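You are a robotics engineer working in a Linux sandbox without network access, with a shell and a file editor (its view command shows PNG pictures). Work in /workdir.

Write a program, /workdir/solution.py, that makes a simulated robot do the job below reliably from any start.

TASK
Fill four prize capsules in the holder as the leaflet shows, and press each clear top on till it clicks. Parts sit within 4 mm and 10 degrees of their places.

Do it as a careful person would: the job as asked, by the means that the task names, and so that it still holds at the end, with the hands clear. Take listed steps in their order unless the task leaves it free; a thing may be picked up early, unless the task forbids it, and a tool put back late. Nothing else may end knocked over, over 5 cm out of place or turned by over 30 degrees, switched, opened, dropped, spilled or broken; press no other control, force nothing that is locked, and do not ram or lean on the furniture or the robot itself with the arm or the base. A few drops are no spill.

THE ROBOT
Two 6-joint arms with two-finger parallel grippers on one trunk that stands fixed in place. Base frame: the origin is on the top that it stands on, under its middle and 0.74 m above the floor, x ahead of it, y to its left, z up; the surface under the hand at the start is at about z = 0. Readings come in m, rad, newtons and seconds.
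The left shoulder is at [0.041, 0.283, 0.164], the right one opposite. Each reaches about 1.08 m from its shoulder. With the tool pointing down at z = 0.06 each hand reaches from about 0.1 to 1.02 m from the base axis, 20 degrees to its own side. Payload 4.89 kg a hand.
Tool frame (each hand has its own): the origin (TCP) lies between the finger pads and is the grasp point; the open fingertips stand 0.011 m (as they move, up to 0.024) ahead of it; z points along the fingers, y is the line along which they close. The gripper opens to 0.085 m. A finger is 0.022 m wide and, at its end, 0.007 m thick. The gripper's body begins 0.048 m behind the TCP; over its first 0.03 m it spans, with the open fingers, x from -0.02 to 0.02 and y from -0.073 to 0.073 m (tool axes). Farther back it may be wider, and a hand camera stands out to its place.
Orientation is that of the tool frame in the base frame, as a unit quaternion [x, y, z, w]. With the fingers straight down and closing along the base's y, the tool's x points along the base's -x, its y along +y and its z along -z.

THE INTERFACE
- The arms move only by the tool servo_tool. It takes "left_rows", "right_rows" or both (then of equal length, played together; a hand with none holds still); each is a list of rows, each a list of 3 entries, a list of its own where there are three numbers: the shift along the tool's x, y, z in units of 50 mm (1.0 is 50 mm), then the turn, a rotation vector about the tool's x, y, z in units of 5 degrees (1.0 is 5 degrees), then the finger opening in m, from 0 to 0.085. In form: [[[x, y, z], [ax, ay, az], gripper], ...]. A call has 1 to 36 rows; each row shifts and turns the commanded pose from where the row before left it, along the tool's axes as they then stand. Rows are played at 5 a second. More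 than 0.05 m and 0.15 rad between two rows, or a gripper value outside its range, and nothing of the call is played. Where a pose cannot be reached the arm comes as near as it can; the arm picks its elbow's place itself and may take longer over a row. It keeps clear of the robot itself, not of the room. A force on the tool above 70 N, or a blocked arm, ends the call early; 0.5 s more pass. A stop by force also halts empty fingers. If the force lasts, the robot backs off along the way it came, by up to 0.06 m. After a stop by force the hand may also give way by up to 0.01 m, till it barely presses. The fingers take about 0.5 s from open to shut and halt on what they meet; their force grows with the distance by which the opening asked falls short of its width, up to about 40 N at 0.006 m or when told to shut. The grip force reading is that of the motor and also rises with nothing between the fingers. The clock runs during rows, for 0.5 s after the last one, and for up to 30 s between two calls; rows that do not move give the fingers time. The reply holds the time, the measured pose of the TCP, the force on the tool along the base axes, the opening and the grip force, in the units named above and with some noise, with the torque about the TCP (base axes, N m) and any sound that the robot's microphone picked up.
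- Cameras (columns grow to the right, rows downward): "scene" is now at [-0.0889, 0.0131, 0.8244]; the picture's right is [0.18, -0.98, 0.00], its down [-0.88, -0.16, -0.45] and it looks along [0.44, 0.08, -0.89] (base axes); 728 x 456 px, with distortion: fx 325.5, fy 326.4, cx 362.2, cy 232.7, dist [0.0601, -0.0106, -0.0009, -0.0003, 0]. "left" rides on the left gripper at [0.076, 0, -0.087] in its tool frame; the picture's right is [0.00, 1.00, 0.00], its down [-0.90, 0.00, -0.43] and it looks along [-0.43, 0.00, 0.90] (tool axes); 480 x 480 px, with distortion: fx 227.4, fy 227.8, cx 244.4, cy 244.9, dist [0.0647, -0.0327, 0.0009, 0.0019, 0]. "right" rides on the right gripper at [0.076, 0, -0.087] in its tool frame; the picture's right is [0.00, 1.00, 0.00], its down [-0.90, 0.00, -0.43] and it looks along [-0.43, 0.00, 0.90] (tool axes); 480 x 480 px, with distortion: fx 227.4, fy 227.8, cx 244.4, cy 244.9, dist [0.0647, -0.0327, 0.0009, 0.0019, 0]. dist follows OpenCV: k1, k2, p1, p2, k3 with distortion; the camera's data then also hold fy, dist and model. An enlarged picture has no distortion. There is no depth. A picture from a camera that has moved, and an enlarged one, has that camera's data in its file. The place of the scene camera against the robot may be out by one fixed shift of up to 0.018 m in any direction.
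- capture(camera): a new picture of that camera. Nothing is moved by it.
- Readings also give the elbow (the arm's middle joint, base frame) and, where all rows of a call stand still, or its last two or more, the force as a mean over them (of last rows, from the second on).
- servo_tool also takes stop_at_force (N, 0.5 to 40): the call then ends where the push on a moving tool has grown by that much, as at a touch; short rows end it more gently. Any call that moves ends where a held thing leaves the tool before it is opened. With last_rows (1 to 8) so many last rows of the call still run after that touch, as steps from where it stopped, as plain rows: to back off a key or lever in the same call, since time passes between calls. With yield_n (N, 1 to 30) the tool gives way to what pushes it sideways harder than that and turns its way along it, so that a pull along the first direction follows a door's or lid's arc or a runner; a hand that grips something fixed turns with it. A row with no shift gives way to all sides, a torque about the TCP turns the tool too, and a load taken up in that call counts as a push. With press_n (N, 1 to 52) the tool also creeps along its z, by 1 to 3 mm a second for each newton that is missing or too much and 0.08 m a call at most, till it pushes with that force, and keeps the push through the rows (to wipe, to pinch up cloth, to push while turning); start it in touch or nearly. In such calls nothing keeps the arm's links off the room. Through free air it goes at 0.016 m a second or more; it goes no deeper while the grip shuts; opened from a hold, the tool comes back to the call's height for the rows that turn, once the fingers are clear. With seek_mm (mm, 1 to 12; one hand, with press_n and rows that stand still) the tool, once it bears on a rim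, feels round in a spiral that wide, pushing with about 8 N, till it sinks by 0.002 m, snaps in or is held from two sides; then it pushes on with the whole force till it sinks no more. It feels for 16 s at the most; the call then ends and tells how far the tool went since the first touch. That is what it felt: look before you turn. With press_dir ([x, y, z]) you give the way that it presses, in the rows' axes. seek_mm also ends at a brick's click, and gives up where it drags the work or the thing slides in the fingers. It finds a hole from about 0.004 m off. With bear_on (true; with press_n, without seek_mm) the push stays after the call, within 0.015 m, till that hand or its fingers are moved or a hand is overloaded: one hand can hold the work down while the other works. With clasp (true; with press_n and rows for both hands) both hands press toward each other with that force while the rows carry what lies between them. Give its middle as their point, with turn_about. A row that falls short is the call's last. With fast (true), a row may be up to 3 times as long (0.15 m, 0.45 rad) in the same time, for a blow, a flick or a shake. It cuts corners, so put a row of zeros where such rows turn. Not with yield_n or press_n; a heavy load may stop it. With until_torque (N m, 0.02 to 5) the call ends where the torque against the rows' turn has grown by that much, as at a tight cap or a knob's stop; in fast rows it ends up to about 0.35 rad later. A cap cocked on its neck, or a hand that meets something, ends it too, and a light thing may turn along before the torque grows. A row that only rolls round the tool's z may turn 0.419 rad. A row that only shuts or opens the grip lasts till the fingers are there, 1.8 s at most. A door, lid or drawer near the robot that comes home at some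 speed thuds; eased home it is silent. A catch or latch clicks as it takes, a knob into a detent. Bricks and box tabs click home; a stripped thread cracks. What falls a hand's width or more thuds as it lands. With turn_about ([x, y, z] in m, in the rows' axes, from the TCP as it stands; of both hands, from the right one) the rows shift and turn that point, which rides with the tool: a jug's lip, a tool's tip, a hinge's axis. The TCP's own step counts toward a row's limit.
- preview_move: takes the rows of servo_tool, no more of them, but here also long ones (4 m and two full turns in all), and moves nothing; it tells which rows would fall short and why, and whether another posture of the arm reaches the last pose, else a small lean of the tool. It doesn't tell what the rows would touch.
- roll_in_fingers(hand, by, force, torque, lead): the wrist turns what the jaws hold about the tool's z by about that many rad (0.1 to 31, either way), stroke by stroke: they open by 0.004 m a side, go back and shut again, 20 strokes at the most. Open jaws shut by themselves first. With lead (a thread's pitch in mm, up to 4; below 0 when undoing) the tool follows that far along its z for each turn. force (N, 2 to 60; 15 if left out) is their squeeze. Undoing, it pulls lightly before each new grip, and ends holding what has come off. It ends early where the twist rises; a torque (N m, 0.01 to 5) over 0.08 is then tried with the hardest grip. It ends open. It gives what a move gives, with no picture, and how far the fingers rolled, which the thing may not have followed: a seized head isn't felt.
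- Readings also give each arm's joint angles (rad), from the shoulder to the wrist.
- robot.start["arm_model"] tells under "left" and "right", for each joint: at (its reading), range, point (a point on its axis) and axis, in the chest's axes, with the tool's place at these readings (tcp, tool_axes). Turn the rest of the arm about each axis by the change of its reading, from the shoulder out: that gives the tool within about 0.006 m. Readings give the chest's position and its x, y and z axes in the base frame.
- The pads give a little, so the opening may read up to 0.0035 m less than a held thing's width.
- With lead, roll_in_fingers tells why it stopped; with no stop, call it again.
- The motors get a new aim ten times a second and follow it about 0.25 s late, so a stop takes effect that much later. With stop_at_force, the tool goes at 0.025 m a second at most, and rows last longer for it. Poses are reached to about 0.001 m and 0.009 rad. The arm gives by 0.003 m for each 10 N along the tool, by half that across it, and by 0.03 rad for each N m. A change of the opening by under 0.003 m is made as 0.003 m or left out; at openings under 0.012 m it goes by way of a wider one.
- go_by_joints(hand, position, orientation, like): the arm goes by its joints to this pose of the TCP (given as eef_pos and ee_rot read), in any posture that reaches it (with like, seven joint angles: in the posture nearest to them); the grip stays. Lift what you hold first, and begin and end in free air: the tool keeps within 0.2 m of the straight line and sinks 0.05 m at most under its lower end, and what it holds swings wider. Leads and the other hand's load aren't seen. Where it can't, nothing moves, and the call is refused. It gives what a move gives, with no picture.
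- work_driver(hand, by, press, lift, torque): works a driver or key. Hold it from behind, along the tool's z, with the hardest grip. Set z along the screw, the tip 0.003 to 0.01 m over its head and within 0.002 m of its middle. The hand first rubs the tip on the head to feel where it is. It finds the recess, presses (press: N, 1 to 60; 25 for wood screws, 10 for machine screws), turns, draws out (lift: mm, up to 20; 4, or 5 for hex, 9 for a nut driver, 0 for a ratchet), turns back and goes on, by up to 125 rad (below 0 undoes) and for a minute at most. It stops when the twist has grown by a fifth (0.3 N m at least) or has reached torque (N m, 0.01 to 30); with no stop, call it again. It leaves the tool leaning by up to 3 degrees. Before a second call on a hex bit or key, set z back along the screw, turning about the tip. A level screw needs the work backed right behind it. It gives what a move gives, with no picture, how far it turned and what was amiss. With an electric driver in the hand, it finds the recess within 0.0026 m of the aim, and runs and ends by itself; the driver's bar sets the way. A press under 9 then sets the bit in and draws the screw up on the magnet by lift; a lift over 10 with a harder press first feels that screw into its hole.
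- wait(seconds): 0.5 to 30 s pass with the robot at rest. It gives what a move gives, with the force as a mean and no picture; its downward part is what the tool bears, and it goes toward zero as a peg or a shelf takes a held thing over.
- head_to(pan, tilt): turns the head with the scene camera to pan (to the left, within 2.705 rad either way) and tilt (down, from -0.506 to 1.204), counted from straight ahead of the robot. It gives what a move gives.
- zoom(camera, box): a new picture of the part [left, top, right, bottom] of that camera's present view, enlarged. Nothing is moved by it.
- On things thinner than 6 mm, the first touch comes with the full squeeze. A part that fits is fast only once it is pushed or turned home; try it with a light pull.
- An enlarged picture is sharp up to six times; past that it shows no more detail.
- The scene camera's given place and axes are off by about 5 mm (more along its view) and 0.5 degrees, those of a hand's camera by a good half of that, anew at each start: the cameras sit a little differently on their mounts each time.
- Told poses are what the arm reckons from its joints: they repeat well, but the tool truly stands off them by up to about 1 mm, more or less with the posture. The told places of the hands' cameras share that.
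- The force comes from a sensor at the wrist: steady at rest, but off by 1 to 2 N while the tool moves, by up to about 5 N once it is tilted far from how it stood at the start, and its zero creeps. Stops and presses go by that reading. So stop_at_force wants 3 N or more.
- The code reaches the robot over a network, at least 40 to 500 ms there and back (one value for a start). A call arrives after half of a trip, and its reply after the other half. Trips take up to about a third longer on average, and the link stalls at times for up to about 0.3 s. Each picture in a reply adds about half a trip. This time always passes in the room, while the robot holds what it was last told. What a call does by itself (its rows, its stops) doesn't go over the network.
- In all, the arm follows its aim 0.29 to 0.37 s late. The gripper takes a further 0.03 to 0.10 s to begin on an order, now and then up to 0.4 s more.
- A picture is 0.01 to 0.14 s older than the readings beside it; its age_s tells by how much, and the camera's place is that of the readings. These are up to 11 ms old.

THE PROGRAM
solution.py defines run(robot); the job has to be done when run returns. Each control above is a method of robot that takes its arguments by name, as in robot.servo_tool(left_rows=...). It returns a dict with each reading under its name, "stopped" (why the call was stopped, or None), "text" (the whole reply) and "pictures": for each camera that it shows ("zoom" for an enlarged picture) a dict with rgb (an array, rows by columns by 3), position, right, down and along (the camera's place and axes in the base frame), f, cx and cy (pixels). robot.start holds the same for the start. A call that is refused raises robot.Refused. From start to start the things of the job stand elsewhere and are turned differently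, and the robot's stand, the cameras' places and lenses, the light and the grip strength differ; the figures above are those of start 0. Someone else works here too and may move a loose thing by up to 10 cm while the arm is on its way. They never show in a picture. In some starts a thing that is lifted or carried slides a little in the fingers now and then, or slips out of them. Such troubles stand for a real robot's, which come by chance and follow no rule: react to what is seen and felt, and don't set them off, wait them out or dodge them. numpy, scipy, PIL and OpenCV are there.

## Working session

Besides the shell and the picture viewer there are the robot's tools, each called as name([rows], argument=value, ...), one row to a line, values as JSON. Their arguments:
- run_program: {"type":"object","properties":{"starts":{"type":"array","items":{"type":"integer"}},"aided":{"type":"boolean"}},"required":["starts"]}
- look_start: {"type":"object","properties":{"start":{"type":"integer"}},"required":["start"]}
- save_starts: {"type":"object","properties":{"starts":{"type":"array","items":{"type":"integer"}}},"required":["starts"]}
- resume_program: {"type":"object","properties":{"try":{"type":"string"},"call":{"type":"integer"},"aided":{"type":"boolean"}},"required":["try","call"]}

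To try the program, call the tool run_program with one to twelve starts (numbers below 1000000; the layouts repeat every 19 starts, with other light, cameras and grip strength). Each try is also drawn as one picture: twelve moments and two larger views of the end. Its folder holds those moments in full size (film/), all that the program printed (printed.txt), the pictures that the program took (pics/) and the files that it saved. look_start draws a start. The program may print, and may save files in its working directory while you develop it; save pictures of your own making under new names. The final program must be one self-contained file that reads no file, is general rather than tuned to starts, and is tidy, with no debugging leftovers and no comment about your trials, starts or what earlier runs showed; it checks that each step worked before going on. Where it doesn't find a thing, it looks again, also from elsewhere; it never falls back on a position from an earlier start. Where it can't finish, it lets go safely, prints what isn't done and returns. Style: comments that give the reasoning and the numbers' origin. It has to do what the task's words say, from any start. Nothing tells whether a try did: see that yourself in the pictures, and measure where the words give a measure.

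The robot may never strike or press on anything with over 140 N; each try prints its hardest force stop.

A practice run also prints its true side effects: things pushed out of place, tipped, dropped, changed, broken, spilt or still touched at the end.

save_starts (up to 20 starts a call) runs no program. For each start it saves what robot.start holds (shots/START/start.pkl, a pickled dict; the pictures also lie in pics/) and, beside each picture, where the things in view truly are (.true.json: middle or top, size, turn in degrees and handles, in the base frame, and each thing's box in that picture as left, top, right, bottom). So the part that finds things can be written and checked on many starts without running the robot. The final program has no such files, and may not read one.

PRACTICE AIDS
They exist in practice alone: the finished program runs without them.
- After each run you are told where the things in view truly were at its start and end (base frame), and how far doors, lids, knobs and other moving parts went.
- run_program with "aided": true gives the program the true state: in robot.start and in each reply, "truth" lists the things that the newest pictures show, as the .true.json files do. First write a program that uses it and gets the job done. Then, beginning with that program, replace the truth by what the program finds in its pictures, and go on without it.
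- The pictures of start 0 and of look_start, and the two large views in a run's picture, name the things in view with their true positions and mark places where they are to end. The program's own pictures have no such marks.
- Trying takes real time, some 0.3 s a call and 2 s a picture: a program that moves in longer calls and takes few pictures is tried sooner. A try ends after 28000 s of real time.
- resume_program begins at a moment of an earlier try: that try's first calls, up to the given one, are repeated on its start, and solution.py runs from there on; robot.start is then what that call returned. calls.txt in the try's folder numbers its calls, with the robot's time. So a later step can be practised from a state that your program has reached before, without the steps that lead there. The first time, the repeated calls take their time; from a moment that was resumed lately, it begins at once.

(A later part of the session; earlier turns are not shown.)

```bash
cd /workdir; cat dev/b2_parts.py
```

```text
# ------------------------------------------------------------------ the parts
# A part's frame lies in its middle, z up.  In its place a prize's x is that of the holder:
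# the heart's cleft, the looped point of star and flower and a three of the die face that way.

Sight = collections.namedtuple('Sight', 'place axes quality')


def slab(outline):
    """A prize as four layers of its outline: 15 mm thick, with bevelled faces."""
    return np.array([scale * outline + height * UP for scale, height in
                     ((0.87, -0.0075), (1.0, -0.0055), (1.0, 0.0055), (0.87, 0.0075))])


def five_fold(*corners):
    """An outline from the corners (degrees, radius) of one of its five points."""
    return np.array([radius * heading(np.radians(72 * k + angle)) for k in range(5) for angle, radius in corners])


def heart_outline():
    """The usual heart curve, 23 mm wide."""
    t = np.arange(24) * np.pi / 12
    ahead = 13 * np.cos(t) - 5 * np.cos(2 * t) - 2 * np.cos(3 * t) - np.cos(4 * t) + 2.5
    return 0.00073 * np.column_stack([ahead, 16 * np.sin(t) ** 3, 0 * t])


def die_pips():
    """Each pip as (normal of its face, outline): five on top, twos and threes round about."""
    pips = [((0, 0, 1), (a, b, 0)) for a, b in ((0, 0), (1, 1), (1, -1), (-1, 1), (-1, -1))]
    pips += [((s, 0, 0), (0, -a, a)) for s in (1, -1) for a in (-1, 0, 1)]
    pips += [((0, s, 0), (a, 0, a)) for s in (1, -1) for a in (-1, 1)]
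    circle = 0.0011 * heading(np.arange(8) * np.pi / 4)
    return [(np.array(normal), 0.009 * np.array(normal) + 0.0045 * np.array(spot)
             + np.roll(circle, np.flatnonzero(normal)[0] + 1, axis=1)) for normal, spot in pips]


def on_edge(outline):
    """The ways in which a slab can stand on the long sides of its outline's hull."""
    hull = outline[cv2.convexHull(outline[:, :2].astype(np.float32), returnPoints=False)[:, 0]]
    sides = np.roll(hull, -1, axis=0) - hull
    longest = sides[np.argsort(-length(sides))[:3]]
    return [np.array([side / length(side), -UP, np.cross(UP, side / length(side))]) for side in longest]


class Model:
    """A kind of part.

    It looks alike after a turn by period, can lie tumbled in those ways, and has that width
    between the fingers at the height of its waist.  Round parts have outlines to fit edges to.
    """

    def __init__(self, points, period, tumbled, width, waist, outlines=()):
        self.points, self.period, self.tumbled = points, period, tumbled
        self.width, self.waist, self.outlines = width, waist, outlines
        self.radius = length(points[..., :2]).max()

    def depth(self, axes):
        """How far it reaches below its middle when turned so."""
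        return -(self.points @ axes[2]).min()


def build_models():
    over = np.diag([1.0, -1.0, -1.0])
    bowl = turned_body((0.014, 0), (0.0195, 0.005), (0.0235, 0.011), (CUP_RADIUS, 0.016),
                       (CUP_RADIUS, 0.02), (0.021, CUP_HEIGHT)) - CUP_HEIGHT / 2 * UP
    lip = turned_body((LIP_INSIDE, CUP_HEIGHT / 2))
    dome = turned_body((TOP_RADIUS, 0), *[(TOP_RADIUS * np.cos(a), 0.007 + 0.02 * np.sin(a))
                                          for a in np.linspace(0, np.pi / 2, 14)]) - TOP_HEIGHT / 2 * UP
    cube = 0.009 * np.array(list(itertools.product((-1, 1), repeat=3)))
    models = dict.fromkeys(RINGS, Model(bowl, 0, [over], 2 * CUP_RADIUS, 0.006, (bowl, lip)))
    models['top'] = Model(dome, 0, [over], 2 * TOP_RADIUS, -0.0095, (dome,))
    models['die'] = Model(cube, np.pi / 2, [turn for turn in Rotation.create_group('O').as_matrix()
                                            if turn[2, 2] < 0.5], 0.018, 0.0)
    models['heart'] = Model(slab(heart_outline()), 2 * np.pi, on_edge(heart_outline()), 0.021, 0.0)
    for name, outline in (('star', five_fold((0, 0.012), (36, 0.0057))),
                          ('flower', five_fold((-12.5, 0.0102), (0, 0.0115), (12.5, 0.0102), (36, 0.0067)))):
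        models[name] = Model(slab(outline), 2 * np.pi / 5, on_edge(outline)[:1], 0.021, 0.0)
    return models


MODELS, PIPS = build_models(), die_pips()


def yaw_of(axes):
    return np.arctan2(axes[1, 0], axes[0, 0])


def tint(image, first, second):
    return np.log((image[..., first] + 0.03) / (image[..., second] + 0.03))


def evidence(image, kind, scale):
    """From 0 to 1: how much each pixel speaks for that kind of part; scale is pixels to the metre."""
    if kind == 'top':
        # The table seen through a top is about 2.5 % richer in green against red.
        # It fills under a third of the picture, so the middle of the rest is the table's own tint.
        soft = blurred(image, max(1.0, 0.0004 * scale))
        green, grey = tint(soft, 1, 0), ramp(saturation(soft), 0.16, 0.1) * ramp(soft.mean(2), 0.1, 0.2)
        return grey * ramp(green - np.percentile(green[grey >= grey.mean()], 40), 0.003, 0.022)
    if kind == 'die':
        # Pips are far darker than the white within 2 mm, whichever way one goes; shadows are not.
        light, reach = image.min(2), int(0.002 * scale)
        offsets = np.stack(np.mgrid[-reach:reach + 1, -reach:reach + 1], -1)
        lines = [((abs(offsets @ way) < 0.7) & (length(offsets) <= reach)).astype(np.uint8) for way in WAYS[:30:3]]
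        white = np.min([cv2.morphologyEx(light, cv2.MORPH_CLOSE, line) for line in lines], 0)
        return ramp(light / (white + 0.01), 0.75, 0.45) * ramp(white, 0.06, 0.12)
    return likeness(image, kind)


def painted(view, kind, place, axes, shrink, walls):
    """How surely the part (of the die: its pips) would show in each pixel of the shrunk picture.

    That is 1 for what faces up, and the value of walls for the rest.
    """
    mask = np.zeros([int(side * shrink) for side in view.rgb.shape[:2]], np.float32)

    def corners(points):
        return (((view.pixels(place + points @ axes.T) + 0.5) * shrink - 0.5) * 16).round().astype(np.int32)
    if kind == 'die':
        toward = (view.place - place) @ axes
        for normal, outline in PIPS:
            if normal @ toward > 0.009 + 0.12 * length(toward):
                cv2.fillPoly(mask, [corners(outline)], 1.0 if normal @ axes[2] > 0.6 else walls, shift=4)
    elif kind in PRIZES:
        layers = MODELS[kind].points
        following = np.roll(layers, -1, axis=1)
        facets = np.stack([layers[:-1], following[:-1], following[1:], layers[1:]], 2).reshape(-1, 4, 3)
        normals = np.cross(facets[:, 2] - facets[:, 0], facets[:, 3] - facets[:, 1])
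        rises = np.r_[-axes[2, 2], axes[2, 2], normals @ axes[2] / length(normals)]
        polygons = [*corners(layers[[0, -1]]), *corners(facets)]
        for index in np.argsort(rises):
            cv2.fillPoly(mask, [polygons[index]], np.interp(rises[index], (0.3, 0.8), (walls, 1.0)), shift=4)
    else:
        cv2.fillConvexPoly(mask, cv2.convexHull(corners(MODELS[kind].points[::3])), 1.0, shift=4)
    return mask


class Matcher:
    """Lays a part's silhouette over the evidence for it in an enlargement.

    Evidence within the silhouette votes for a pose, and evidence that is lacking there against it.
    In or over a cup a prize's walls take on the cup's colour, so their lack counts for little.
    """

    SHRINK = 0.5

    def __init__(self, view, kind, near, by_cup):
        self.view, self.kind, self.near, self.walls = view, kind, near, 0.15 if by_cup else 1.0
        image = cv2.resize(view.image(), None, fx=self.SHRINK, fy=self.SHRINK, interpolation=cv2.INTER_AREA)
        self.scale = view.scale(near) * self.SHRINK
        self.shown = evidence(image, kind, self.scale).astype(np.float32)

    def mask(self, place, axes):
        return painted(self.view, self.kind, place, axes, self.SHRINK, self.walls)

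    def votes(self, place, axes):
        mask = self.mask(place, axes)
        return float(((mask + (mask > 0)) * self.shown).sum() - mask.sum())

    def rated(self, place, axes):
        """A sight whose quality is the overlap over the union, within 4 mm of the silhouette."""
        mask = self.mask(place, axes)
        size = 2 * int((0.007 if self.kind == 'die' else 0.004) * self.scale) + 1
        around = cv2.dilate(mask, cv2.getStructuringElement(cv2.MORPH_ELLIPSE, (size, size))) > 0
        union = self.shown[around].sum() + (mask * (1 - self.shown)).sum()
        return Sight(place, axes, self.shown[mask > 0].sum() / (union + 1))

    def slid(self, axes, floor):
        """The best place on that floor for the part turned so, as (votes, place, axes)."""
        place = np.r_[self.near[:2], floor + MODELS[self.kind].depth(axes)]
        mask = self.mask(place, axes)
        left, top, width, height = cv2.boundingRect((mask > 0).astype(np.uint8))
        if not width:
            return -np.inf, place, axes
        mask = mask[top:top + height, left:left + width]
        _, votes, _, corner = cv2.minMaxLoc(cv2.matchTemplate(self.shown, mask + (mask > 0), cv2.TM_CCORR))
        pixel = self.view.pixels(place) + (np.array(corner) - [left, top]) / self.SHRINK
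        return votes - mask.sum(), self.view.on_level(pixel, place[2]), axes

    def refined(self, place, axes, shifts, spins, doubt=0.0):
        """Betters the pose along those shifts and turns, as (votes, place, axes).

        Each of them must win that many votes to be made in full.
        """
        def moved(steps):
            return (place + steps[:len(shifts)] @ shifts,
                    cv2.Rodrigues(steps[len(shifts):] @ spins)[0] @ axes)
        count = len(shifts) + len(spins)
        best = minimize(lambda steps: doubt * abs(steps).sum() - self.votes(*moved(steps)), np.zeros(count),
                        method='Nelder-Mead', options=dict(
                            initial_simplex=np.vstack([np.zeros(count), np.eye(count)]) - 0.25,
                            xatol=0.05, fatol=2.0, maxfev=60 * count))
        return (-best.fun, *moved(best.x))

    def lying(self, rests, floor):
        """The best pose on that floor among those ways of lying, at any yaw."""
        period = MODELS[self.kind].period
        found = []
        for rest in rests:
            span = period if rest[2, 2] > 0.9 or self.kind == 'die' or not period else 2 * np.pi
            found.append(max((self.slid(about_z(yaw) @ rest, floor) for yaw in np.arange(0, span + 1e-6, 0.13)),
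                             key=lambda entry: entry[0]))
        found.sort(key=lambda entry: -entry[0])
        found = [self.refined(place, axes, 0.001 * np.eye(3)[:2], 0.08 * UP[None]) for _, place, axes in found[:4]]
        return self.rated(*max(found, key=lambda entry: entry[0])[1:])


def fit_round(view, kind, place, axes, shifts, spins):
    """Betters a cup's or top's pose by its edges; shifts and spins say how far it may be off."""
    def moved(values):
        return place + values[:len(shifts)] @ shifts, cv2.Rodrigues(values[len(shifts):] @ spins)[0] @ axes

    def project(values, points):
        new_place, new_axes = moved(values)
        return view.pixels(new_place + points @ new_axes.T)
    image = np.sqrt(blurred(view.image(), 1.2))     # the root evens out light and shade
    # A top's very edge shines, so the light drops just outside.  A cup is dark inside its lip.
    edges = [(image.mean(2), -1)] if kind == 'top' else [(image, 0), (image.mean(2), 1)]
    outlines = [(*edge, points, project) for edge, points in zip(edges, MODELS[kind].outlines)]
    count = len(shifts) + len(spins)
    # A wide search can catch at the wrong one of several rims, and a narrow one can miss them all.
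    values, share = max((fit_outlines(outlines, np.zeros(count), np.ones(count), (60, 30, 15, 8, 4, 3)[first:])
                         for first in (3, 1, 0)), key=lambda fit: fit[1])
    return Sight(*moved(values), share)


def loop_side(view, kind, sight):
    """The turn from the sight's x to the point that bears the gold loop, or None if it is hidden."""
    image = view.image()
    hue = cv2.cvtColor(image, cv2.COLOR_RGB2HSV)[..., 0]
    gold = (ramp(hue, 34, 39) * ramp(hue, 80, 70) * ramp(saturation(image), 0.15, 0.3)).astype(np.float32)
    turns = np.arange(5) * 2 * np.pi / 5
    # The loop stands out by about 1.4 mm at half height.
    spots = np.array(list(itertools.product(MODELS[kind].radius + np.array([0.0003, 0.0007, 0.0011]),
                                            (-0.0005, 0, 0.0005), (-0.002, 0, 0.002))))
    points = np.array([sight.place + spots @ (sight.axes @ about_z(turn)).T for turn in turns])
    seen = sampled(gold, view.pixels(points)).mean(1)
    return turns[seen.argmax()] if seen.max() > 0.08 + 2 * np.sort(seen)[-2] else None


def eye_side_up(view, sight):
    """The flower's sight, turned over if need be so that its one white middle is on the z side."""
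    toward = np.sign((view.place - sight.place) @ sight.axes[:, 2])
    points = sight.place + turned_body((0.0015, 0.008 * toward)) @ sight.axes.T
    white = np.median(saturation(sampled(view.image(), view.pixels(points)[None]))) < 0.3
    return sight if white == (toward > 0) else sight._replace(axes=sight.axes * [1, -1, -1])


def veiled(view, cup):
    """Whether a top lies on the cup at that place: its sheen greys the deep colour inside the lip."""
    points = cup + turned_body((0.016, CUP_HEIGHT / 2), (0.018, CUP_HEIGHT / 2))
    return np.median(saturation(sampled(view.image(), view.pixels(points)[None]))) < 0.5


def measure(view, kind, near, floor, looks=None):
    """The pose of a part that lies on that floor somewhere in an enlargement.

    It is guessed both upright and tumbled; looks collects these guesses from view to view.
    """
    matcher, model = Matcher(view, kind, near, floor > PLATE_TOP), MODELS[kind]
    upright = matcher.lying([about_z(k * np.pi / 2) for k in range(4 if kind == 'die' else 1)], floor)
    sights = [upright, matcher.lying(model.tumbled, floor)]
    doubts = [0.0, 0.03]        # parts mostly lie upright, so a tumbled pose has to fit clearly better
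    if kind not in PRIZES:
        fits = [fit_round(view, kind, sight.place, sight.axes, 0.003 * np.eye(3)[:2], NONE) for sight in sights]
        sights = [fit._replace(quality=(fit.quality + sight.quality) / 2) for fit, sight in zip(fits, sights)]
        if looks is not None:
            # A bowl and a dome look much alike, but the wrong guess lies elsewhere from each side.
            looks.append([sight.place for sight in sights])
            doubts += 0.4 * ramp(length(np.array(looks) - looks[-1]).max(0), 0.002, 0.008)
    sight = sights[int(sights[1].quality - doubts[1] > sights[0].quality - doubts[0])]
    return eye_side_up(view, sight) if kind == 'flower' else sight


def measure_held(view, kind, place, axes, tool):
    """The pose of a held part that was expected there.  The pads let it slide and swing between them."""
    slides = tool.T[[0, 2]]
    if kind in PRIZES:
        matcher = Matcher(view, kind, place, True)
        fit = matcher.refined(place, axes, 0.002 * tool.T, 0.12 * tool.T[1:], 0.04 * matcher.mask(place, axes).sum())
        return matcher.rated(*fit[1:])
    return fit_round(view, kind, place, axes, np.vstack([0.003 * slides, 0.001 * tool.T[1]]),
                     0.1 * tool.T[1:2])
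```

```bash
cd /workdir; cat dev/d_survey.py
```

```text
# ------------------------------------------------------------------ the survey

CELL = 0.0015
GRID = np.stack(np.meshgrid(np.arange(-0.12, 0.62, CELL), np.arange(-0.62, 0.62, CELL), 0.0,
                            indexing='ij'), -1)[:, :, 0]
FINGER_ROW = 275        # the open fingers fill a hand camera's picture below this row


def whiteness(image):
    """Paper is warmer in colour than the grey table, though not always brighter."""
    return (ramp(tint(image, 0, 2), 0.01, 0.06) * ramp(saturation(image), 0.3, 0.2)
            * ramp(image.mean(2), 0.2, 0.35))


def paleness(image):
    """The die is brighter than the 45 mm of table round it, or warmer, and mostly both."""
    around = cv2.medianBlur((image * 160).clip(0, 255).astype(np.uint8), 31) / 160
    ratio = (image + 0.03) / (around + 0.03)
    return (ramp(np.log(ratio.mean(2)) / 0.15 + np.log(ratio[..., 0] / ratio[..., 2]) / 0.08, 0.2, 1.0)
            * ramp(saturation(image), 0.25, 0.15) * ramp(saturation(around), 0.25, 0.15))


def glassiness(image):
    """About 1 higher on a clear top than on the table round it."""
    return (tint(image, 1, 0).clip(-0.02, 0.04) / 0.022 * ramp(saturation(image), 0.16, 0.1)
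            * ramp(image.mean(2), 0.15, 0.3))


def ring_mean(values, inner, outer):
    reach = int(outer / CELL) + 1
    radius = CELL * np.hypot(*np.mgrid[-reach:reach + 1, -reach:reach + 1])
    ring = ((radius >= inner) & (radius < outer)).astype(np.float32)
    return cv2.filter2D(values.astype(np.float32), -1, ring / ring.sum())


def peaks(score, least):
    """The best places of a map, as (score, point)."""
    cells = np.argwhere((score > least) & (score == cv2.dilate(score, np.ones((25, 25)))))
    return sorted(((score[i, j], GRID[i, j]) for i, j in cells), key=lambda peak: -peak[0])[:8]


class Chart:
    """Whole pictures laid flat at half the height of the parts, and merged."""

    LEVEL = GRID + 0.011 * UP

    def __init__(self, views, table):
        self.images, self.weights = [], []
        for view in views:
            pixels = view.pixels(self.LEVEL)
            rays = np.linspace(self.LEVEL[::4, ::4], view.place, 24)[:-3]
            hidden = table.to_screens(rays.reshape(1, -1, 3), view).reshape(rays.shape[:-1]).min(0) < 0.005
            seen = (view.inside(pixels) & (pixels[..., 1] < FINGER_ROW)
                    & (cv2.resize(hidden.astype(np.uint8), GRID.shape[1::-1]) == 0))
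            self.images.append(sampled(view.image(), pixels))
            # Steep views count most, since they smear a part's height least over the table.
            self.weights.append(seen * (view.place[2] / length(GRID - view.place)) ** 4)
        self.known = ramp(sum(self.weights), 0.03, 0.1)

    def merged(self, feature, *arguments):
        total = sum(feature(image, *arguments) * weight for image, weight in zip(self.images, self.weights))
        return self.known * total / (sum(self.weights) + 1e-6)

    def spots(self, kind):
        """How much each cell looks like the middle of such a part: a full disc with nothing round it."""
        if kind == 'die':       # what is hidden may be white too, as the leaflet is
            values = self.merged(paleness)
            return ring_mean(values, 0, 0.009) - ring_mean(values + 1 - self.known, 0.016, 0.022)
        values = self.merged(glassiness) if kind == 'top' else self.merged(likeness, kind)
        if kind in PRIZES:
            return ring_mean(values, 0, 0.009) - ring_mean(values, 0.016, 0.022)
        core, band = ring_mean(values, 0, 0.013), ring_mean(values, 0.013, 0.024)
        return band + np.minimum(core - band, 0.05) - ring_mean(values, 0.031, 0.038)

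    def holder(self):
        """The four rings that best keep the holder's pattern, as [x, y, yaw], or None."""
        found = []
        for colour in RINGS:
            values = self.merged(likeness, colour)
            score = ring_mean(values, 0.018, 0.027) - 0.6 * (ring_mean(values, 0, 0.012)
                                                             + ring_mean(values, 0.033, 0.037))
            found.append([complex(*point[:2]) for _, point in peaks(score, 0.3)])
        pattern = np.array([complex(*place) for place in RINGS.values()])
        best, least = None, 0.008
        for rings in map(np.array, itertools.product(*found)):
            middle = rings.mean()
            yaw = np.angle(((rings - middle) * pattern.conj()).sum())
            miss = abs(rings - middle - pattern * np.exp(1j * yaw)).max()
            if miss < least:
                best, least = np.array([middle.real, middle.imag, yaw]), miss
        return best

    def leaflet(self, holder):
        """The middle of the leaflet's foot, as [x, y, yaw], or None: paper beyond it, table before."""
        paper = (2 * self.merged(whiteness) - self.known) * (off_plate(holder, GRID) > 0.008)
        steps = CELL * np.stack(np.mgrid[-45:46, -165:166, 0:1], -1)[:, :, 0]
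        found = []
        for yaw in np.arange(-0.25, 0.25, 0.01):
            beyond, aside, _ = np.moveaxis(steps @ about_z(yaw), -1, 0)
            sheet = (beyond > 0) & (beyond < 0.015) & (abs(aside) < LEAFLET_HALF)
            pattern = 2.0 * sheet - ((abs(beyond) < 0.015) & (abs(aside) < LEAFLET_HALF + 0.025))
            score = cv2.filter2D(paper, -1, pattern / abs(pattern).sum()) * (GRID[..., 0] > holder[0])
            found.append((score.max(), *GRID[np.unravel_index(score.argmax(), score.shape)][:2], yaw))
        score, x, y, yaw = max(found)
        # The chart lies 11 mm above the foot, which draws it some 5 mm toward the cameras.
        return np.array([x + 0.005, y, yaw]) if score > 0.35 else None


def off_plate(holder, points):
    """The level distance from the holder's plate; below 0 over it."""
    return to_box((points[..., :2] - holder[:2]) @ about_z(holder[2])[:2, :2], 0.0, PLATE_HALF)


class Thing:
    """A part as last seen: in the base frame, or in the tool's frame while it is held."""

    def __init__(self, kind, place, score):
        self.kind, self.model, self.place, self.score = kind, MODELS[kind], place, score
        self.axes = np.eye(3)
        self.keyed = kind == 'heart'    # whether it is known which side is its front, or of a round part its top
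        self.looks = []

    def period(self):
        """The turn after which it cannot be told from what it was."""
        return 2 * np.pi if self.keyed else self.model.period

    def post(self):
        """The upright cylinder that it takes up, as (place, radius, top)."""
        return self.place, self.model.radius + 0.001, self.place[2] + self.model.depth(-self.axes)


class Table:
    """What is known of the table and of what stands on it."""

    def __init__(self, robot):
        self.holder = self.leaflet = None
        self.loose = []
        self.built = {}     # for each ring with a cup, the height of what stands on it
        self.placed = {}    # the parts that are in their places, by (kind, colour of the ring)
        self.clicks = 0         # how many have been heard
        self.hands = [Hand(robot, name, self) for name in ('left', 'right')]

    def enter(self, entry, thing):
        self.loose.remove(thing)
        self.placed[entry] = thing

    def to_fixtures(self, points):
        """The distance to what bounds the work place.

        The leaflet leans back from its foot, and its prop reaches nearly to the wall.  Low
        things of other jobs stand along that wall, and from 0.55 m to either side.
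        """
        if self.leaflet is None:
            return np.ones(points.shape[:-1])
        shifted = points - [*self.leaflet[:2], 0.0]
        local = shifted @ about_z(self.leaflet[2])
        face = np.array([-LEAFLET_HEIGHT, 0.0, LEAFLET_BACK]) / np.hypot(LEAFLET_HEIGHT, LEAFLET_BACK)
        leaflet = np.max([local @ face, abs(local[..., 1]) - LEAFLET_HALF, local[..., 2] - LEAFLET_HEIGHT], 0)
        return np.min([leaflet, LEAFLET_BACK - shifted[..., 0],
                       np.maximum(0.09 - shifted[..., 0], points[..., 2] - 0.07),
                       np.maximum(0.53 - abs(points[..., 1] - self.holder[1]), points[..., 2] - 0.13)], 0)

    def posts(self, ignore=None):
        return ([thing.post() for thing in self.loose if thing is not ignore]
                + [(ring_middle(self.holder, colour), TOP_RADIUS, top) for colour, top in self.built.items()])

    def to_things(self, points, ignore=None):
        if self.holder is None:
            return points[..., 2] - 0.06
        rings = [(ring_middle(self.holder, colour), RING_OUTSIDE, RING_TOP) for colour in RINGS]
        return np.min([np.maximum(off_plate(self.holder, points), points[..., 2] - PLATE_TOP)]
                      + [to_post(points, *post) for post in rings + self.posts(ignore)], 0)

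    def ring_at(self, place):
        """The colour of the ring that this place is over, or None."""
        return next((colour for colour in RINGS
                     if length((place - ring_middle(self.holder, colour))[:2]) < 0.014), None)

    def floor_under(self, kind, place):
        if self.ring_at(place) in self.built:
            return TOP_SEAT if kind == 'top' else PLATE_TOP + CUP_FLOOR
        return PLATE_TOP if off_plate(self.holder, place) < 0 else 0.0

    def routes(self, start, goal):
        """Level routes for a load, the best first.  It is not carried over other things needlessly."""
        spots = [on_holder(self.holder, np.array([x, y, 0.0]))[:2]
                 for x, y in itertools.product((-0.125, 0, 0.125), repeat=2) if x or y]
        spots += [(start + goal) / 2 + 0.08 * way for way in WAYS[::15]]
        posts = self.posts()

        def cost(route):
            points = np.linspace(route[:-1], route[1:], 25)
            risk = 1 + 6 * ramp(off_plate(self.holder, points), 0.03, 0.0)
            for place, radius, _ in posts:
                risk += 6 * ramp(length(points - place[:2]) - radius, 0.035, 0.015)
            return length(np.diff(route, axis=0)) @ risk.mean(0) + 0.02 * len(route)
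        return sorted((np.array([start, *via, goal]) for count in range(3)
                       for via in itertools.permutations(spots, count)), key=cost)[:30]

    def to_screens(self, points, view):
        """The distance to what can hide the table in that view: mast, leaflet and the arms."""
        spans = [to_mast(points), self.to_fixtures(points)]
        for hand in self.hands:
            links, _ = arm_links(hand.side, (view.pose if hand is view.hand else hand.parking)[None])
            spans += [to_capsule(points, *links[name]) - 0.005 for name in ('base', 'shoulder', 'upper arm')]
        return np.min(spans, 0)

    def note(self, views):
        """Replaces the loose things in the area that these pictures show by those seen now.

        What has been seen on the holder from close by is kept, as it may not show from afar.
        """
        chart = Chart(views, self)
        shown = ring_mean(chart.known, 0, 0.02)
        self.loose = [thing for thing in self.loose
                      if shown.flat[length(GRID[..., :2] - thing.place[:2]).argmin()] < 0.9
                      or (thing.score == 1 and off_plate(self.holder, thing.place) < 0)]
        found = []
        for kind, model in MODELS.items():
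            if kind != 'top' and (kind, PRIZES.get(kind, kind)) in self.placed:
                continue
            for score, point in peaks(chart.spots(kind), 0.4):
                # The holder's own colours look somewhat like parts, and so does the back of the mast.
                if off_plate(self.holder, point) < 0:
                    score *= score - 0.15 if kind not in ('die', 'top') else 0.0
                score *= ramp(self.to_fixtures(point), 0.0, 0.012) * (0.55 if point[0] < -0.04 else 1.0)
                height = self.floor_under(kind, point) + model.depth(np.eye(3))
                found.append(Thing(kind, point + height * UP, score))
        for thing in sorted(found, key=lambda thing: -thing.score):
            if thing.score > 0.3 and all(length(thing.place[:2] - other.place[:2]) > other.post()[1]
                                         for other in self.loose):
                self.loose.append(thing)
```

```bash
cd /workdir; cat dev/c_move.py
```

```text
# ------------------------------------------------------------------ the arms and their room
# A pose is [x, y, z, yaw, pitch]: the TCP, the turn of the hand about the vertical (not
# wrapped, so that it tells how far the wrist is wound) and its lean about the closing line.

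ARM_BASE = np.array([0.06, 0.42, 0.164])    # the left shoulder's hub, from arm_model
CAMERA_PLACE = np.array([0.076, 0.0, -0.087])
CAMERA_AXES = np.array([[0.0, -0.902, -0.4315], [1.0, 0.0, 0.0], [0.0, -0.4315, 0.902]])


def tool_axes(poses):
    """The tool's x, y and z as columns, for one pose or many."""
    yaw, pitch = poses[..., 3], poses[..., 4, None]
    ahead = heading(yaw)
    return np.stack([np.sin(pitch) * UP - np.cos(pitch) * ahead, heading(yaw + np.pi / 2),
                     -np.cos(pitch) * UP - np.sin(pitch) * ahead], -1)


def pose_with(local, point, yaw, pitch=0.0):
    """The pose that puts a point of the tool frame on a point of the room."""
    pose = np.array([0.0, 0.0, 0.0, yaw, pitch])
    pose[:3] = point - tool_axes(pose) @ local
    return pose


def backed(pose, distance):
    """The pose drawn back along the fingers."""
    return np.concatenate([pose[..., :3] - distance * tool_axes(pose)[..., 2], pose[..., 3:]], -1)


def raised(pose, height):
    return pose + [0.0, 0.0, height, 0.0, 0.0]


def fingertip(gap):
    """How far the fingertips stand ahead of the TCP: they swing on links of 57 mm."""
    return np.sqrt(0.057 ** 2 - (gap / 2 - 0.0052) ** 2) - 0.0321


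def arm_links(side, poses):
    """The links as capsules (end, end, radius), and the room in rad to the joints' limits.

    Lengths and limits are those of arm_model, in the elbow-up posture that the arms keep.
    The right arm is worked out as the left one's mirror image.
    """
    poses = poses * [1, side, 1, side, 1]
    tcp, axes = poses[:, :3], tool_axes(poses)
    fingers = axes[:, :, 2]
    wrist = tcp - 0.242 * fingers - ARM_BASE
    radius = length(wrist[:, :2])
    swing = np.arctan2(wrist[:, 1], wrist[:, 0]) + np.arcsin(np.minimum(1, 0.134 / radius))
    out, across = heading(swing), heading(swing + np.pi / 2)
    hinge = np.cross(fingers, across)
    hinge /= length(hinge)[:, None]
    target = wrist - 0.1 * hinge
    reach, rise = (target * out).sum(1), target[:, 2]
    bend = np.arccos(np.clip((reach ** 2 + rise ** 2 - 0.425 ** 2 - 0.392 ** 2)
                             / (2 * 0.425 * 0.392), -1, 1))
    lift = np.arctan2(reach, rise) - np.arctan2(0.392 * np.sin(bend), 0.425 + 0.392 * np.cos(bend))
    nod = lift + bend + np.pi / 2 - np.arctan2((hinge * out).sum(1), hinge[:, 2])
    roll = np.arctan2(-(axes[:, :, 1] * hinge).sum(1), -(axes[:, :, 0] * hinge).sum(1))
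    roll = poses[:, 3] - swing + wrapped(roll - poses[:, 3] + swing)
    slack = np.min([2.862 - bend, bend - 0.3, lift + 1.65, 4.76 - nod, 3.054 - abs(roll),
                    2.0 - abs(swing), 10 * (radius - 0.145)], 0)
    hub = ARM_BASE + 0 * out
    elbow = hub + 0.425 * (np.sin(lift)[:, None] * out + np.cos(lift)[:, None] * UP)
    knee = hub + target
    links = {'base': (hub * [1, 1, 0], hub + 0.02 * UP, 0.06),
             'shoulder': (hub - 0.038 * across, hub - 0.158 * across, 0.06),
             'upper arm': (hub - 0.138 * across, elbow - 0.138 * across, 0.05),
             'elbow': (elbow - 0.027 * across, elbow - 0.147 * across, 0.055),
             'forearm': (elbow - 0.007 * across, knee + 0.127 * across, 0.038),
             'wrist 1': (knee + 0.147 * across, knee + 0.007 * across, 0.04),
             'wrist 2': (knee - 0.01 * hinge, knee + 0.11 * hinge, 0.04),
             'wrist 3': (hub + wrist - 0.02 * fingers, tcp - 0.11 * fingers, 0.04)}
    mirror = np.array([1, side, 1])
    return {name: (a * mirror, b * mirror, r) for name, (a, b, r) in links.items()}, slack


def hand_balls(gap):
    """The hand as balls [x, y, z, radius] of the tool frame: (fingers, all the rest)."""
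    tip = fingertip(gap)
    fingers, body = [], [[0.08, 0, -0.097, 0.024], [0.055, 0, -0.115, 0.012],
                         [-0.04, 0, -0.095, 0.02], [0, 0, -0.11, 0.04]]
    for s in (-1, 1):
        # A finger is 22 mm wide, 7 mm thick at its end and 13 mm from 6 mm up.
        fingers += [[x, s * (gap / 2 + y), tip - back, 0.004] for x in (-0.008, 0, 0.008)
                    for y, back in ((0.004, 0.004), (0.010, 0.010), (0.010, 0.020), (0.010, 0.030))]
        body += [[0, s * (gap / 2 + 0.019), tip - 0.048, 0.016], [0, s * (gap / 4 + 0.04), -0.05, 0.016],
                 [0, s * 0.056, -0.075, 0.016], [0, s * 0.022, -0.07, 0.026]]
    return np.array(fingers), np.array(body)


def load_balls(thing):
    """A held thing as a wreath of balls that are as thick as it is."""
    half = thing.model.depth(np.eye(3))
    middles = thing.place + (thing.model.radius + 0.002 - half) * heading(np.arange(8) * np.pi / 4) @ thing.axes.T
    return np.column_stack([middles, np.full(8, half)])


def to_capsule(points, a, b, radius):
    a, along = np.atleast_2d(a)[:, None], np.atleast_2d(b - a)[:, None]
    share = np.clip(((points - a) * along).sum(-1) / (along * along).sum(-1), 0, 1)
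    return length(points - a - share[..., None] * along) - radius


def to_box(points, middle, half):
    beyond = abs(points - middle) - half
    return length(np.maximum(beyond, 0)) + np.minimum(beyond.max(-1), 0)


def to_post(points, place, radius, top):
    aside, above = length(points[..., :2] - place[:2]) - radius, points[..., 2] - top
    return np.where((aside > 0) & (above > 0), np.hypot(aside, above), np.maximum(aside, above))


def to_pole(points):
    """The leaning pole of the camera mast between the arms."""
    return to_capsule(points, 0.1 * UP, np.array([-0.14, 0, 0.75]), 0.02)


def to_mast(points):
    return np.min([to_pole(points), to_post(points, np.zeros(2), 0.05, 0.042),
                   to_box(points, [-0.0175, 0, 0.0965], [0.0925, 0.027, 0.0085])], 0)


def between(start, end, step, turn):
    """Poses on the straight way, the end included, at most that step and turn apart."""
    count = np.ceil(max(length(end[:3] - start[:3]) / step, abs(end[3:] - start[3:]).sum() / turn, 1))
    return np.linspace(start, end, int(count) + 1)[1:]


class Hand:
    """One arm with its gripper and camera."""

    def __init__(self, robot, name, table):
        self.robot, self.name, self.table = robot, name, table
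        self.side = 1 if name == 'left' else -1
        # Out to the side, so that even this arm's shoulder is turned out of the other's way.
        self.parking = np.array([0.3, self.side * 0.6, 0.33, 0.0, 0.0])
        self.mount = np.zeros(6)    # how the camera truly sits against its told place
        self.grey = None            # the table's colour in this camera
        self.holder = None          # [x, y, yaw] as this arm finds it; the arms differ by 1 mm
        self.load = None            # the thing that is held
        self.failed = []            # poses that did not work, and are not tried again
        self.pose = np.zeros(5)
        self.aim = np.eye(3)        # the commanded tool axes
        self.take(robot.start)
        self.opening = min(self.gap, 0.085)

    def take(self, reply):
        """Notes the readings, and counts further rows from where the tool really is."""
        def read(key):
            return reply[f'{self.name}_{key}']
        self.place = np.array(read('eef_pos'))
        self.axes = Rotation.from_quat(read('ee_rot')).as_matrix()
        self.gap, self.squeeze = read('finger_gap'), read('grip_force')
        self.table.clicks += any('snap' in line or 'click' in line
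                                 for line in reply['text'].splitlines() if line.startswith('heard'))
        self.pose = np.r_[self.place, self.pose[3:]]
        # Turns are reached to 0.009 rad; beyond that the arm has fallen short of its aim.
        if Rotation.from_matrix(self.aim.T @ self.axes).magnitude() > 0.015:
            joints = read('joint angles')
            wound = self.side * (joints[6] - joints[0])
            yaw = np.arctan2(-self.axes[0, 1], self.axes[1, 1])
            self.pose[3:] = wound + wrapped(yaw - wound), np.arctan2(self.axes[2, 0], -self.axes[2, 2])
            self.aim = self.axes

    def holds(self):
        """Whether the fingers are pressing on something that keeps them apart."""
        return self.gap > self.opening + 0.001 and self.squeeze > 5

    def at(self, pose):
        return length((self.pose - pose) / [0.005, 0.005, 0.005, 0.03, 0.03]) < 1

    def rows(self, poses, step, turn):
        """Rows that lead straight through the poses, each with the pose that it makes for."""
        rows, place, axes = [], self.place, self.aim
        for start, end in zip([self.pose, *poses], poses):
            for pose in between(start, end, step, turn):
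                spin = Rotation.from_matrix(axes.T @ tool_axes(pose)).as_rotvec()
                parts = 1 + int(length(spin) / (turn + 0.015))
                rows += [([((pose[:3] - place) @ axes * (part == 0) / 0.05).tolist(),
                           (np.degrees(spin) / parts / 5).tolist(), self.opening], pose) for part in range(parts)]
                place, axes = pose[:3], tool_axes(pose)
        return rows

    def play(self, *poses, gap=None, step=0.04, still=2, **options):
        """Goes straight through the poses and settles.  Returns why it stopped early, or None."""
        self.opening = float(self.opening if gap is None else gap)
        rows = self.rows(poses, step, 0.13) + [([[0, 0, 0], [0, 0, 0], self.opening], None)] * still
        for first in range(0, len(rows), 36):
            batch = rows[first:first + 36]
            reply = self.robot.servo_tool(**{f'{self.name}_rows': [row for row, _ in batch]}, **options)
            for pose in [pose for _, pose in batch if pose is not None][-1:]:
                self.pose, self.aim = pose, tool_axes(pose)
            self.take(reply)
            if reply['stopped']:
                break
        return reply['stopped']

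    def set_gap(self, gap):
        self.play(gap=gap, still=4)

    def room(self, poses, gap, ignore=None):
        """For each pose, the room that is left beyond the safety margins; below 0 it is blocked."""
        poses = np.atleast_2d(poses)
        links, slack = arm_links(self.side, poses)
        fingers, body = hand_balls(gap)
        balls = np.vstack([body, fingers] + ([] if self.load is None else [load_balls(self.load)]))
        hand = poses[:, None, :3] + np.einsum('nij,kj->nki', tool_axes(poses), balls[:, :3])
        hand_radius = balls[:, 3]
        arm = np.concatenate([np.linspace(*links[name][:2], 5, axis=1)
                              for name in ('wrist 1', 'wrist 2', 'wrist 3', 'forearm')], 1)
        both = np.concatenate([hand, arm], 1)
        radius = np.r_[hand_radius, np.full(arm.shape[1], 0.04)]
        spans = [self.table.to_fixtures(both) - radius - 0.006,
                 self.table.to_things(hand, ignore) - hand_radius - 0.0015,
                 hand[:, :len(body), 2] - body[:, 3] - 0.008,
                 arm[..., 2] - 0.04 - 0.065,        # over all that can stand on the holder
                 to_mast(both) - radius - 0.012]
        # The controller refuses to come within about 0.04 of the robot's own links.
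        spans += [to_pole(both) - radius - 0.04, to_capsule(hand, *links['forearm']) - hand_radius - 0.04]
        spans += [to_pole(np.linspace(*links[name][:2], 6, axis=1)) - links[name][2] - 0.04
                  for name in ('upper arm', 'elbow')]
        spans += [(to_capsule(both, *links[name]) - radius - 0.04)[:, :-5]
                  for name in ('base', 'shoulder', 'upper arm')]
        other = self.table.hands[self.side > 0]
        spans += [to_capsule(both, *link) - radius - 0.045
                  for link in arm_links(other.side, other.parking[None])[0].values()]
        return np.min([span.min(1) for span in spans] + [0.1 * (slack - 0.08)], 0)

    def choice(self, poses, gap, ignore=None):
        """A cost for each pose: small if it is roomy and untried, and endless if it is blocked."""
        room = self.room(poses, gap, ignore)
        cost = np.where(room < 0, np.inf, 2 * ramp(room, 0.006, 0.0))
        for pose in self.failed:
            cost += 10 * (length((poses - pose) / [0.03, 0.03, 0.07, 0.3, 0.2]) < 1)
        return cost

    def clear(self, way, gap):
        """Whether the straight legs of a way are free; leaving a tight spot is allowed."""
        for start, end in zip([self.pose, *way], way):
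            room = self.room(np.vstack([start, between(start, end, 0.008, 0.1)]), gap)
            if room.min() < min(0.0, room[0] - 0.001) or (end is not way[-1] and room[-1] < -0.002):
                return False
        return True

    def ways_to(self, goal):
        """Ways to the goal, the best first: straight, over a lift, or by way of open spots."""
        start = self.pose
        if self.load is not None:
            for route in self.table.routes(start[:2], goal[:2]):
                shares = np.cumsum(length(np.diff(route, axis=0)) + 1e-6)
                way = [np.r_[spot, start[2:] + (goal[2:] - start[2:]) * share / shares[-1]]
                       for spot, share in zip(route[1:], shares)]
                yield way
                yield [raised(pose, 0.022) for pose in [start] + way] + [goal]
        yield [goal]
        for height in (0.085, 0.12, 0.17):
            yield [raised(pose, max(0.0, height - pose[2])) for pose in (start, goal)] + [goal]
        for height, x, y in itertools.product((0.13, 0.25), (0.28, 0.36, 0.2), (0.12, 0.25, 0.0, 0.38)):
            spot = np.array([x, self.side * y, height])
            yield [np.r_[spot, (start[3:] + goal[3:]) / 2], goal]
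            for back in (0.0, 0.04):
                yield [backed(start, back), np.r_[spot, start[3:]], np.r_[spot, start[3], 0.0],
                       np.r_[spot, goal[3], 0.0], np.r_[spot, goal[3:]], backed(goal, back), goal]

    def travel(self, goal, gap=None):
        """Goes to a pose in free air by a way that the controller accepts; gently with a load."""
        widest = max(self.gap, gap or 0.0)
        free = (way for way in self.ways_to(goal) if self.clear(way, widest))
        for way in itertools.islice(free, 8):
            rows = [row for row, _ in self.rows(way, 0.3, 0.6)]
            if 'fall short' not in self.robot.preview_move(**{f'{self.name}_rows': rows})['text']:
                stopped = self.play(*way, gap=gap, step=0.04 if self.load is None else 0.025)
                if not stopped and not self.at(goal):
                    stopped = self.play(goal, still=4)      # after a long way the arm may lag
                if self.load is not None and not self.holds():
                    raise Trouble('the part slipped out of the fingers')
                if not stopped and self.at(goal):
                    return
                break
        self.failed.append(goal)
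        raise Trouble(f'the {self.name} hand cannot get to {np.round(goal, 2)}')

    def land(self, goal):
        """Goes straight to the goal, feeling for obstacles.  Returns how far short it ended.

        The arm ignores steps under about 1 mm, so the last 6 mm are one fresh step,
        counted from the measured pose; that lands within about 0.5 mm.
        """
        back = self.place - goal[:3]
        short = np.r_[goal[:3] + 0.006 * back / length(back), goal[3:]]
        for _ in range(3):
            if self.play(short, step=0.004, stop_at_force=5) or self.play(goal, step=0.002, stop_at_force=5):
                break
            if length(self.place[:2] - goal[:2]) < 0.0008:
                break
        return length(self.place - goal[:3])

    def withdraw(self, distance):
        self.play(backed(self.pose, distance), step=0.015)

    def park(self):
        if length(self.place - self.parking[:3]) > 0.02:
            self.travel(self.parking)

    def look(self, point=None, radius=None):
        """A picture: the whole view, or an enlargement of that radius round a point."""
        if point is None:
            return View(self.robot.capture(camera=self.name)['pictures'][self.name], self)
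        lens = dict(self.robot.start['pictures'][self.name], position=self.place + self.axes @ CAMERA_PLACE)
        lens.update(zip(('right', 'down', 'along'), (self.axes @ CAMERA_AXES).T))
        whole = View(lens, self)
        pixels = whole.pixels(point + radius * np.vstack([whole.axes.T[:2], -whole.axes.T[:2]]))
        # A box of a sixth of the picture gives all the sharpness there is.
        size = np.array(whole.rgb.shape[1::-1])
        half = np.clip(np.ptp(pixels, axis=0).max() / 2, size.min() / 12, size.min() / 2)
        middle = np.clip(pixels.mean(0), half, size - half)
        box = np.r_[middle - half, middle + half].round().astype(int).tolist()
        return View(self.robot.zoom(camera=self.name, box=box)['pictures']['zoom'], self)
```

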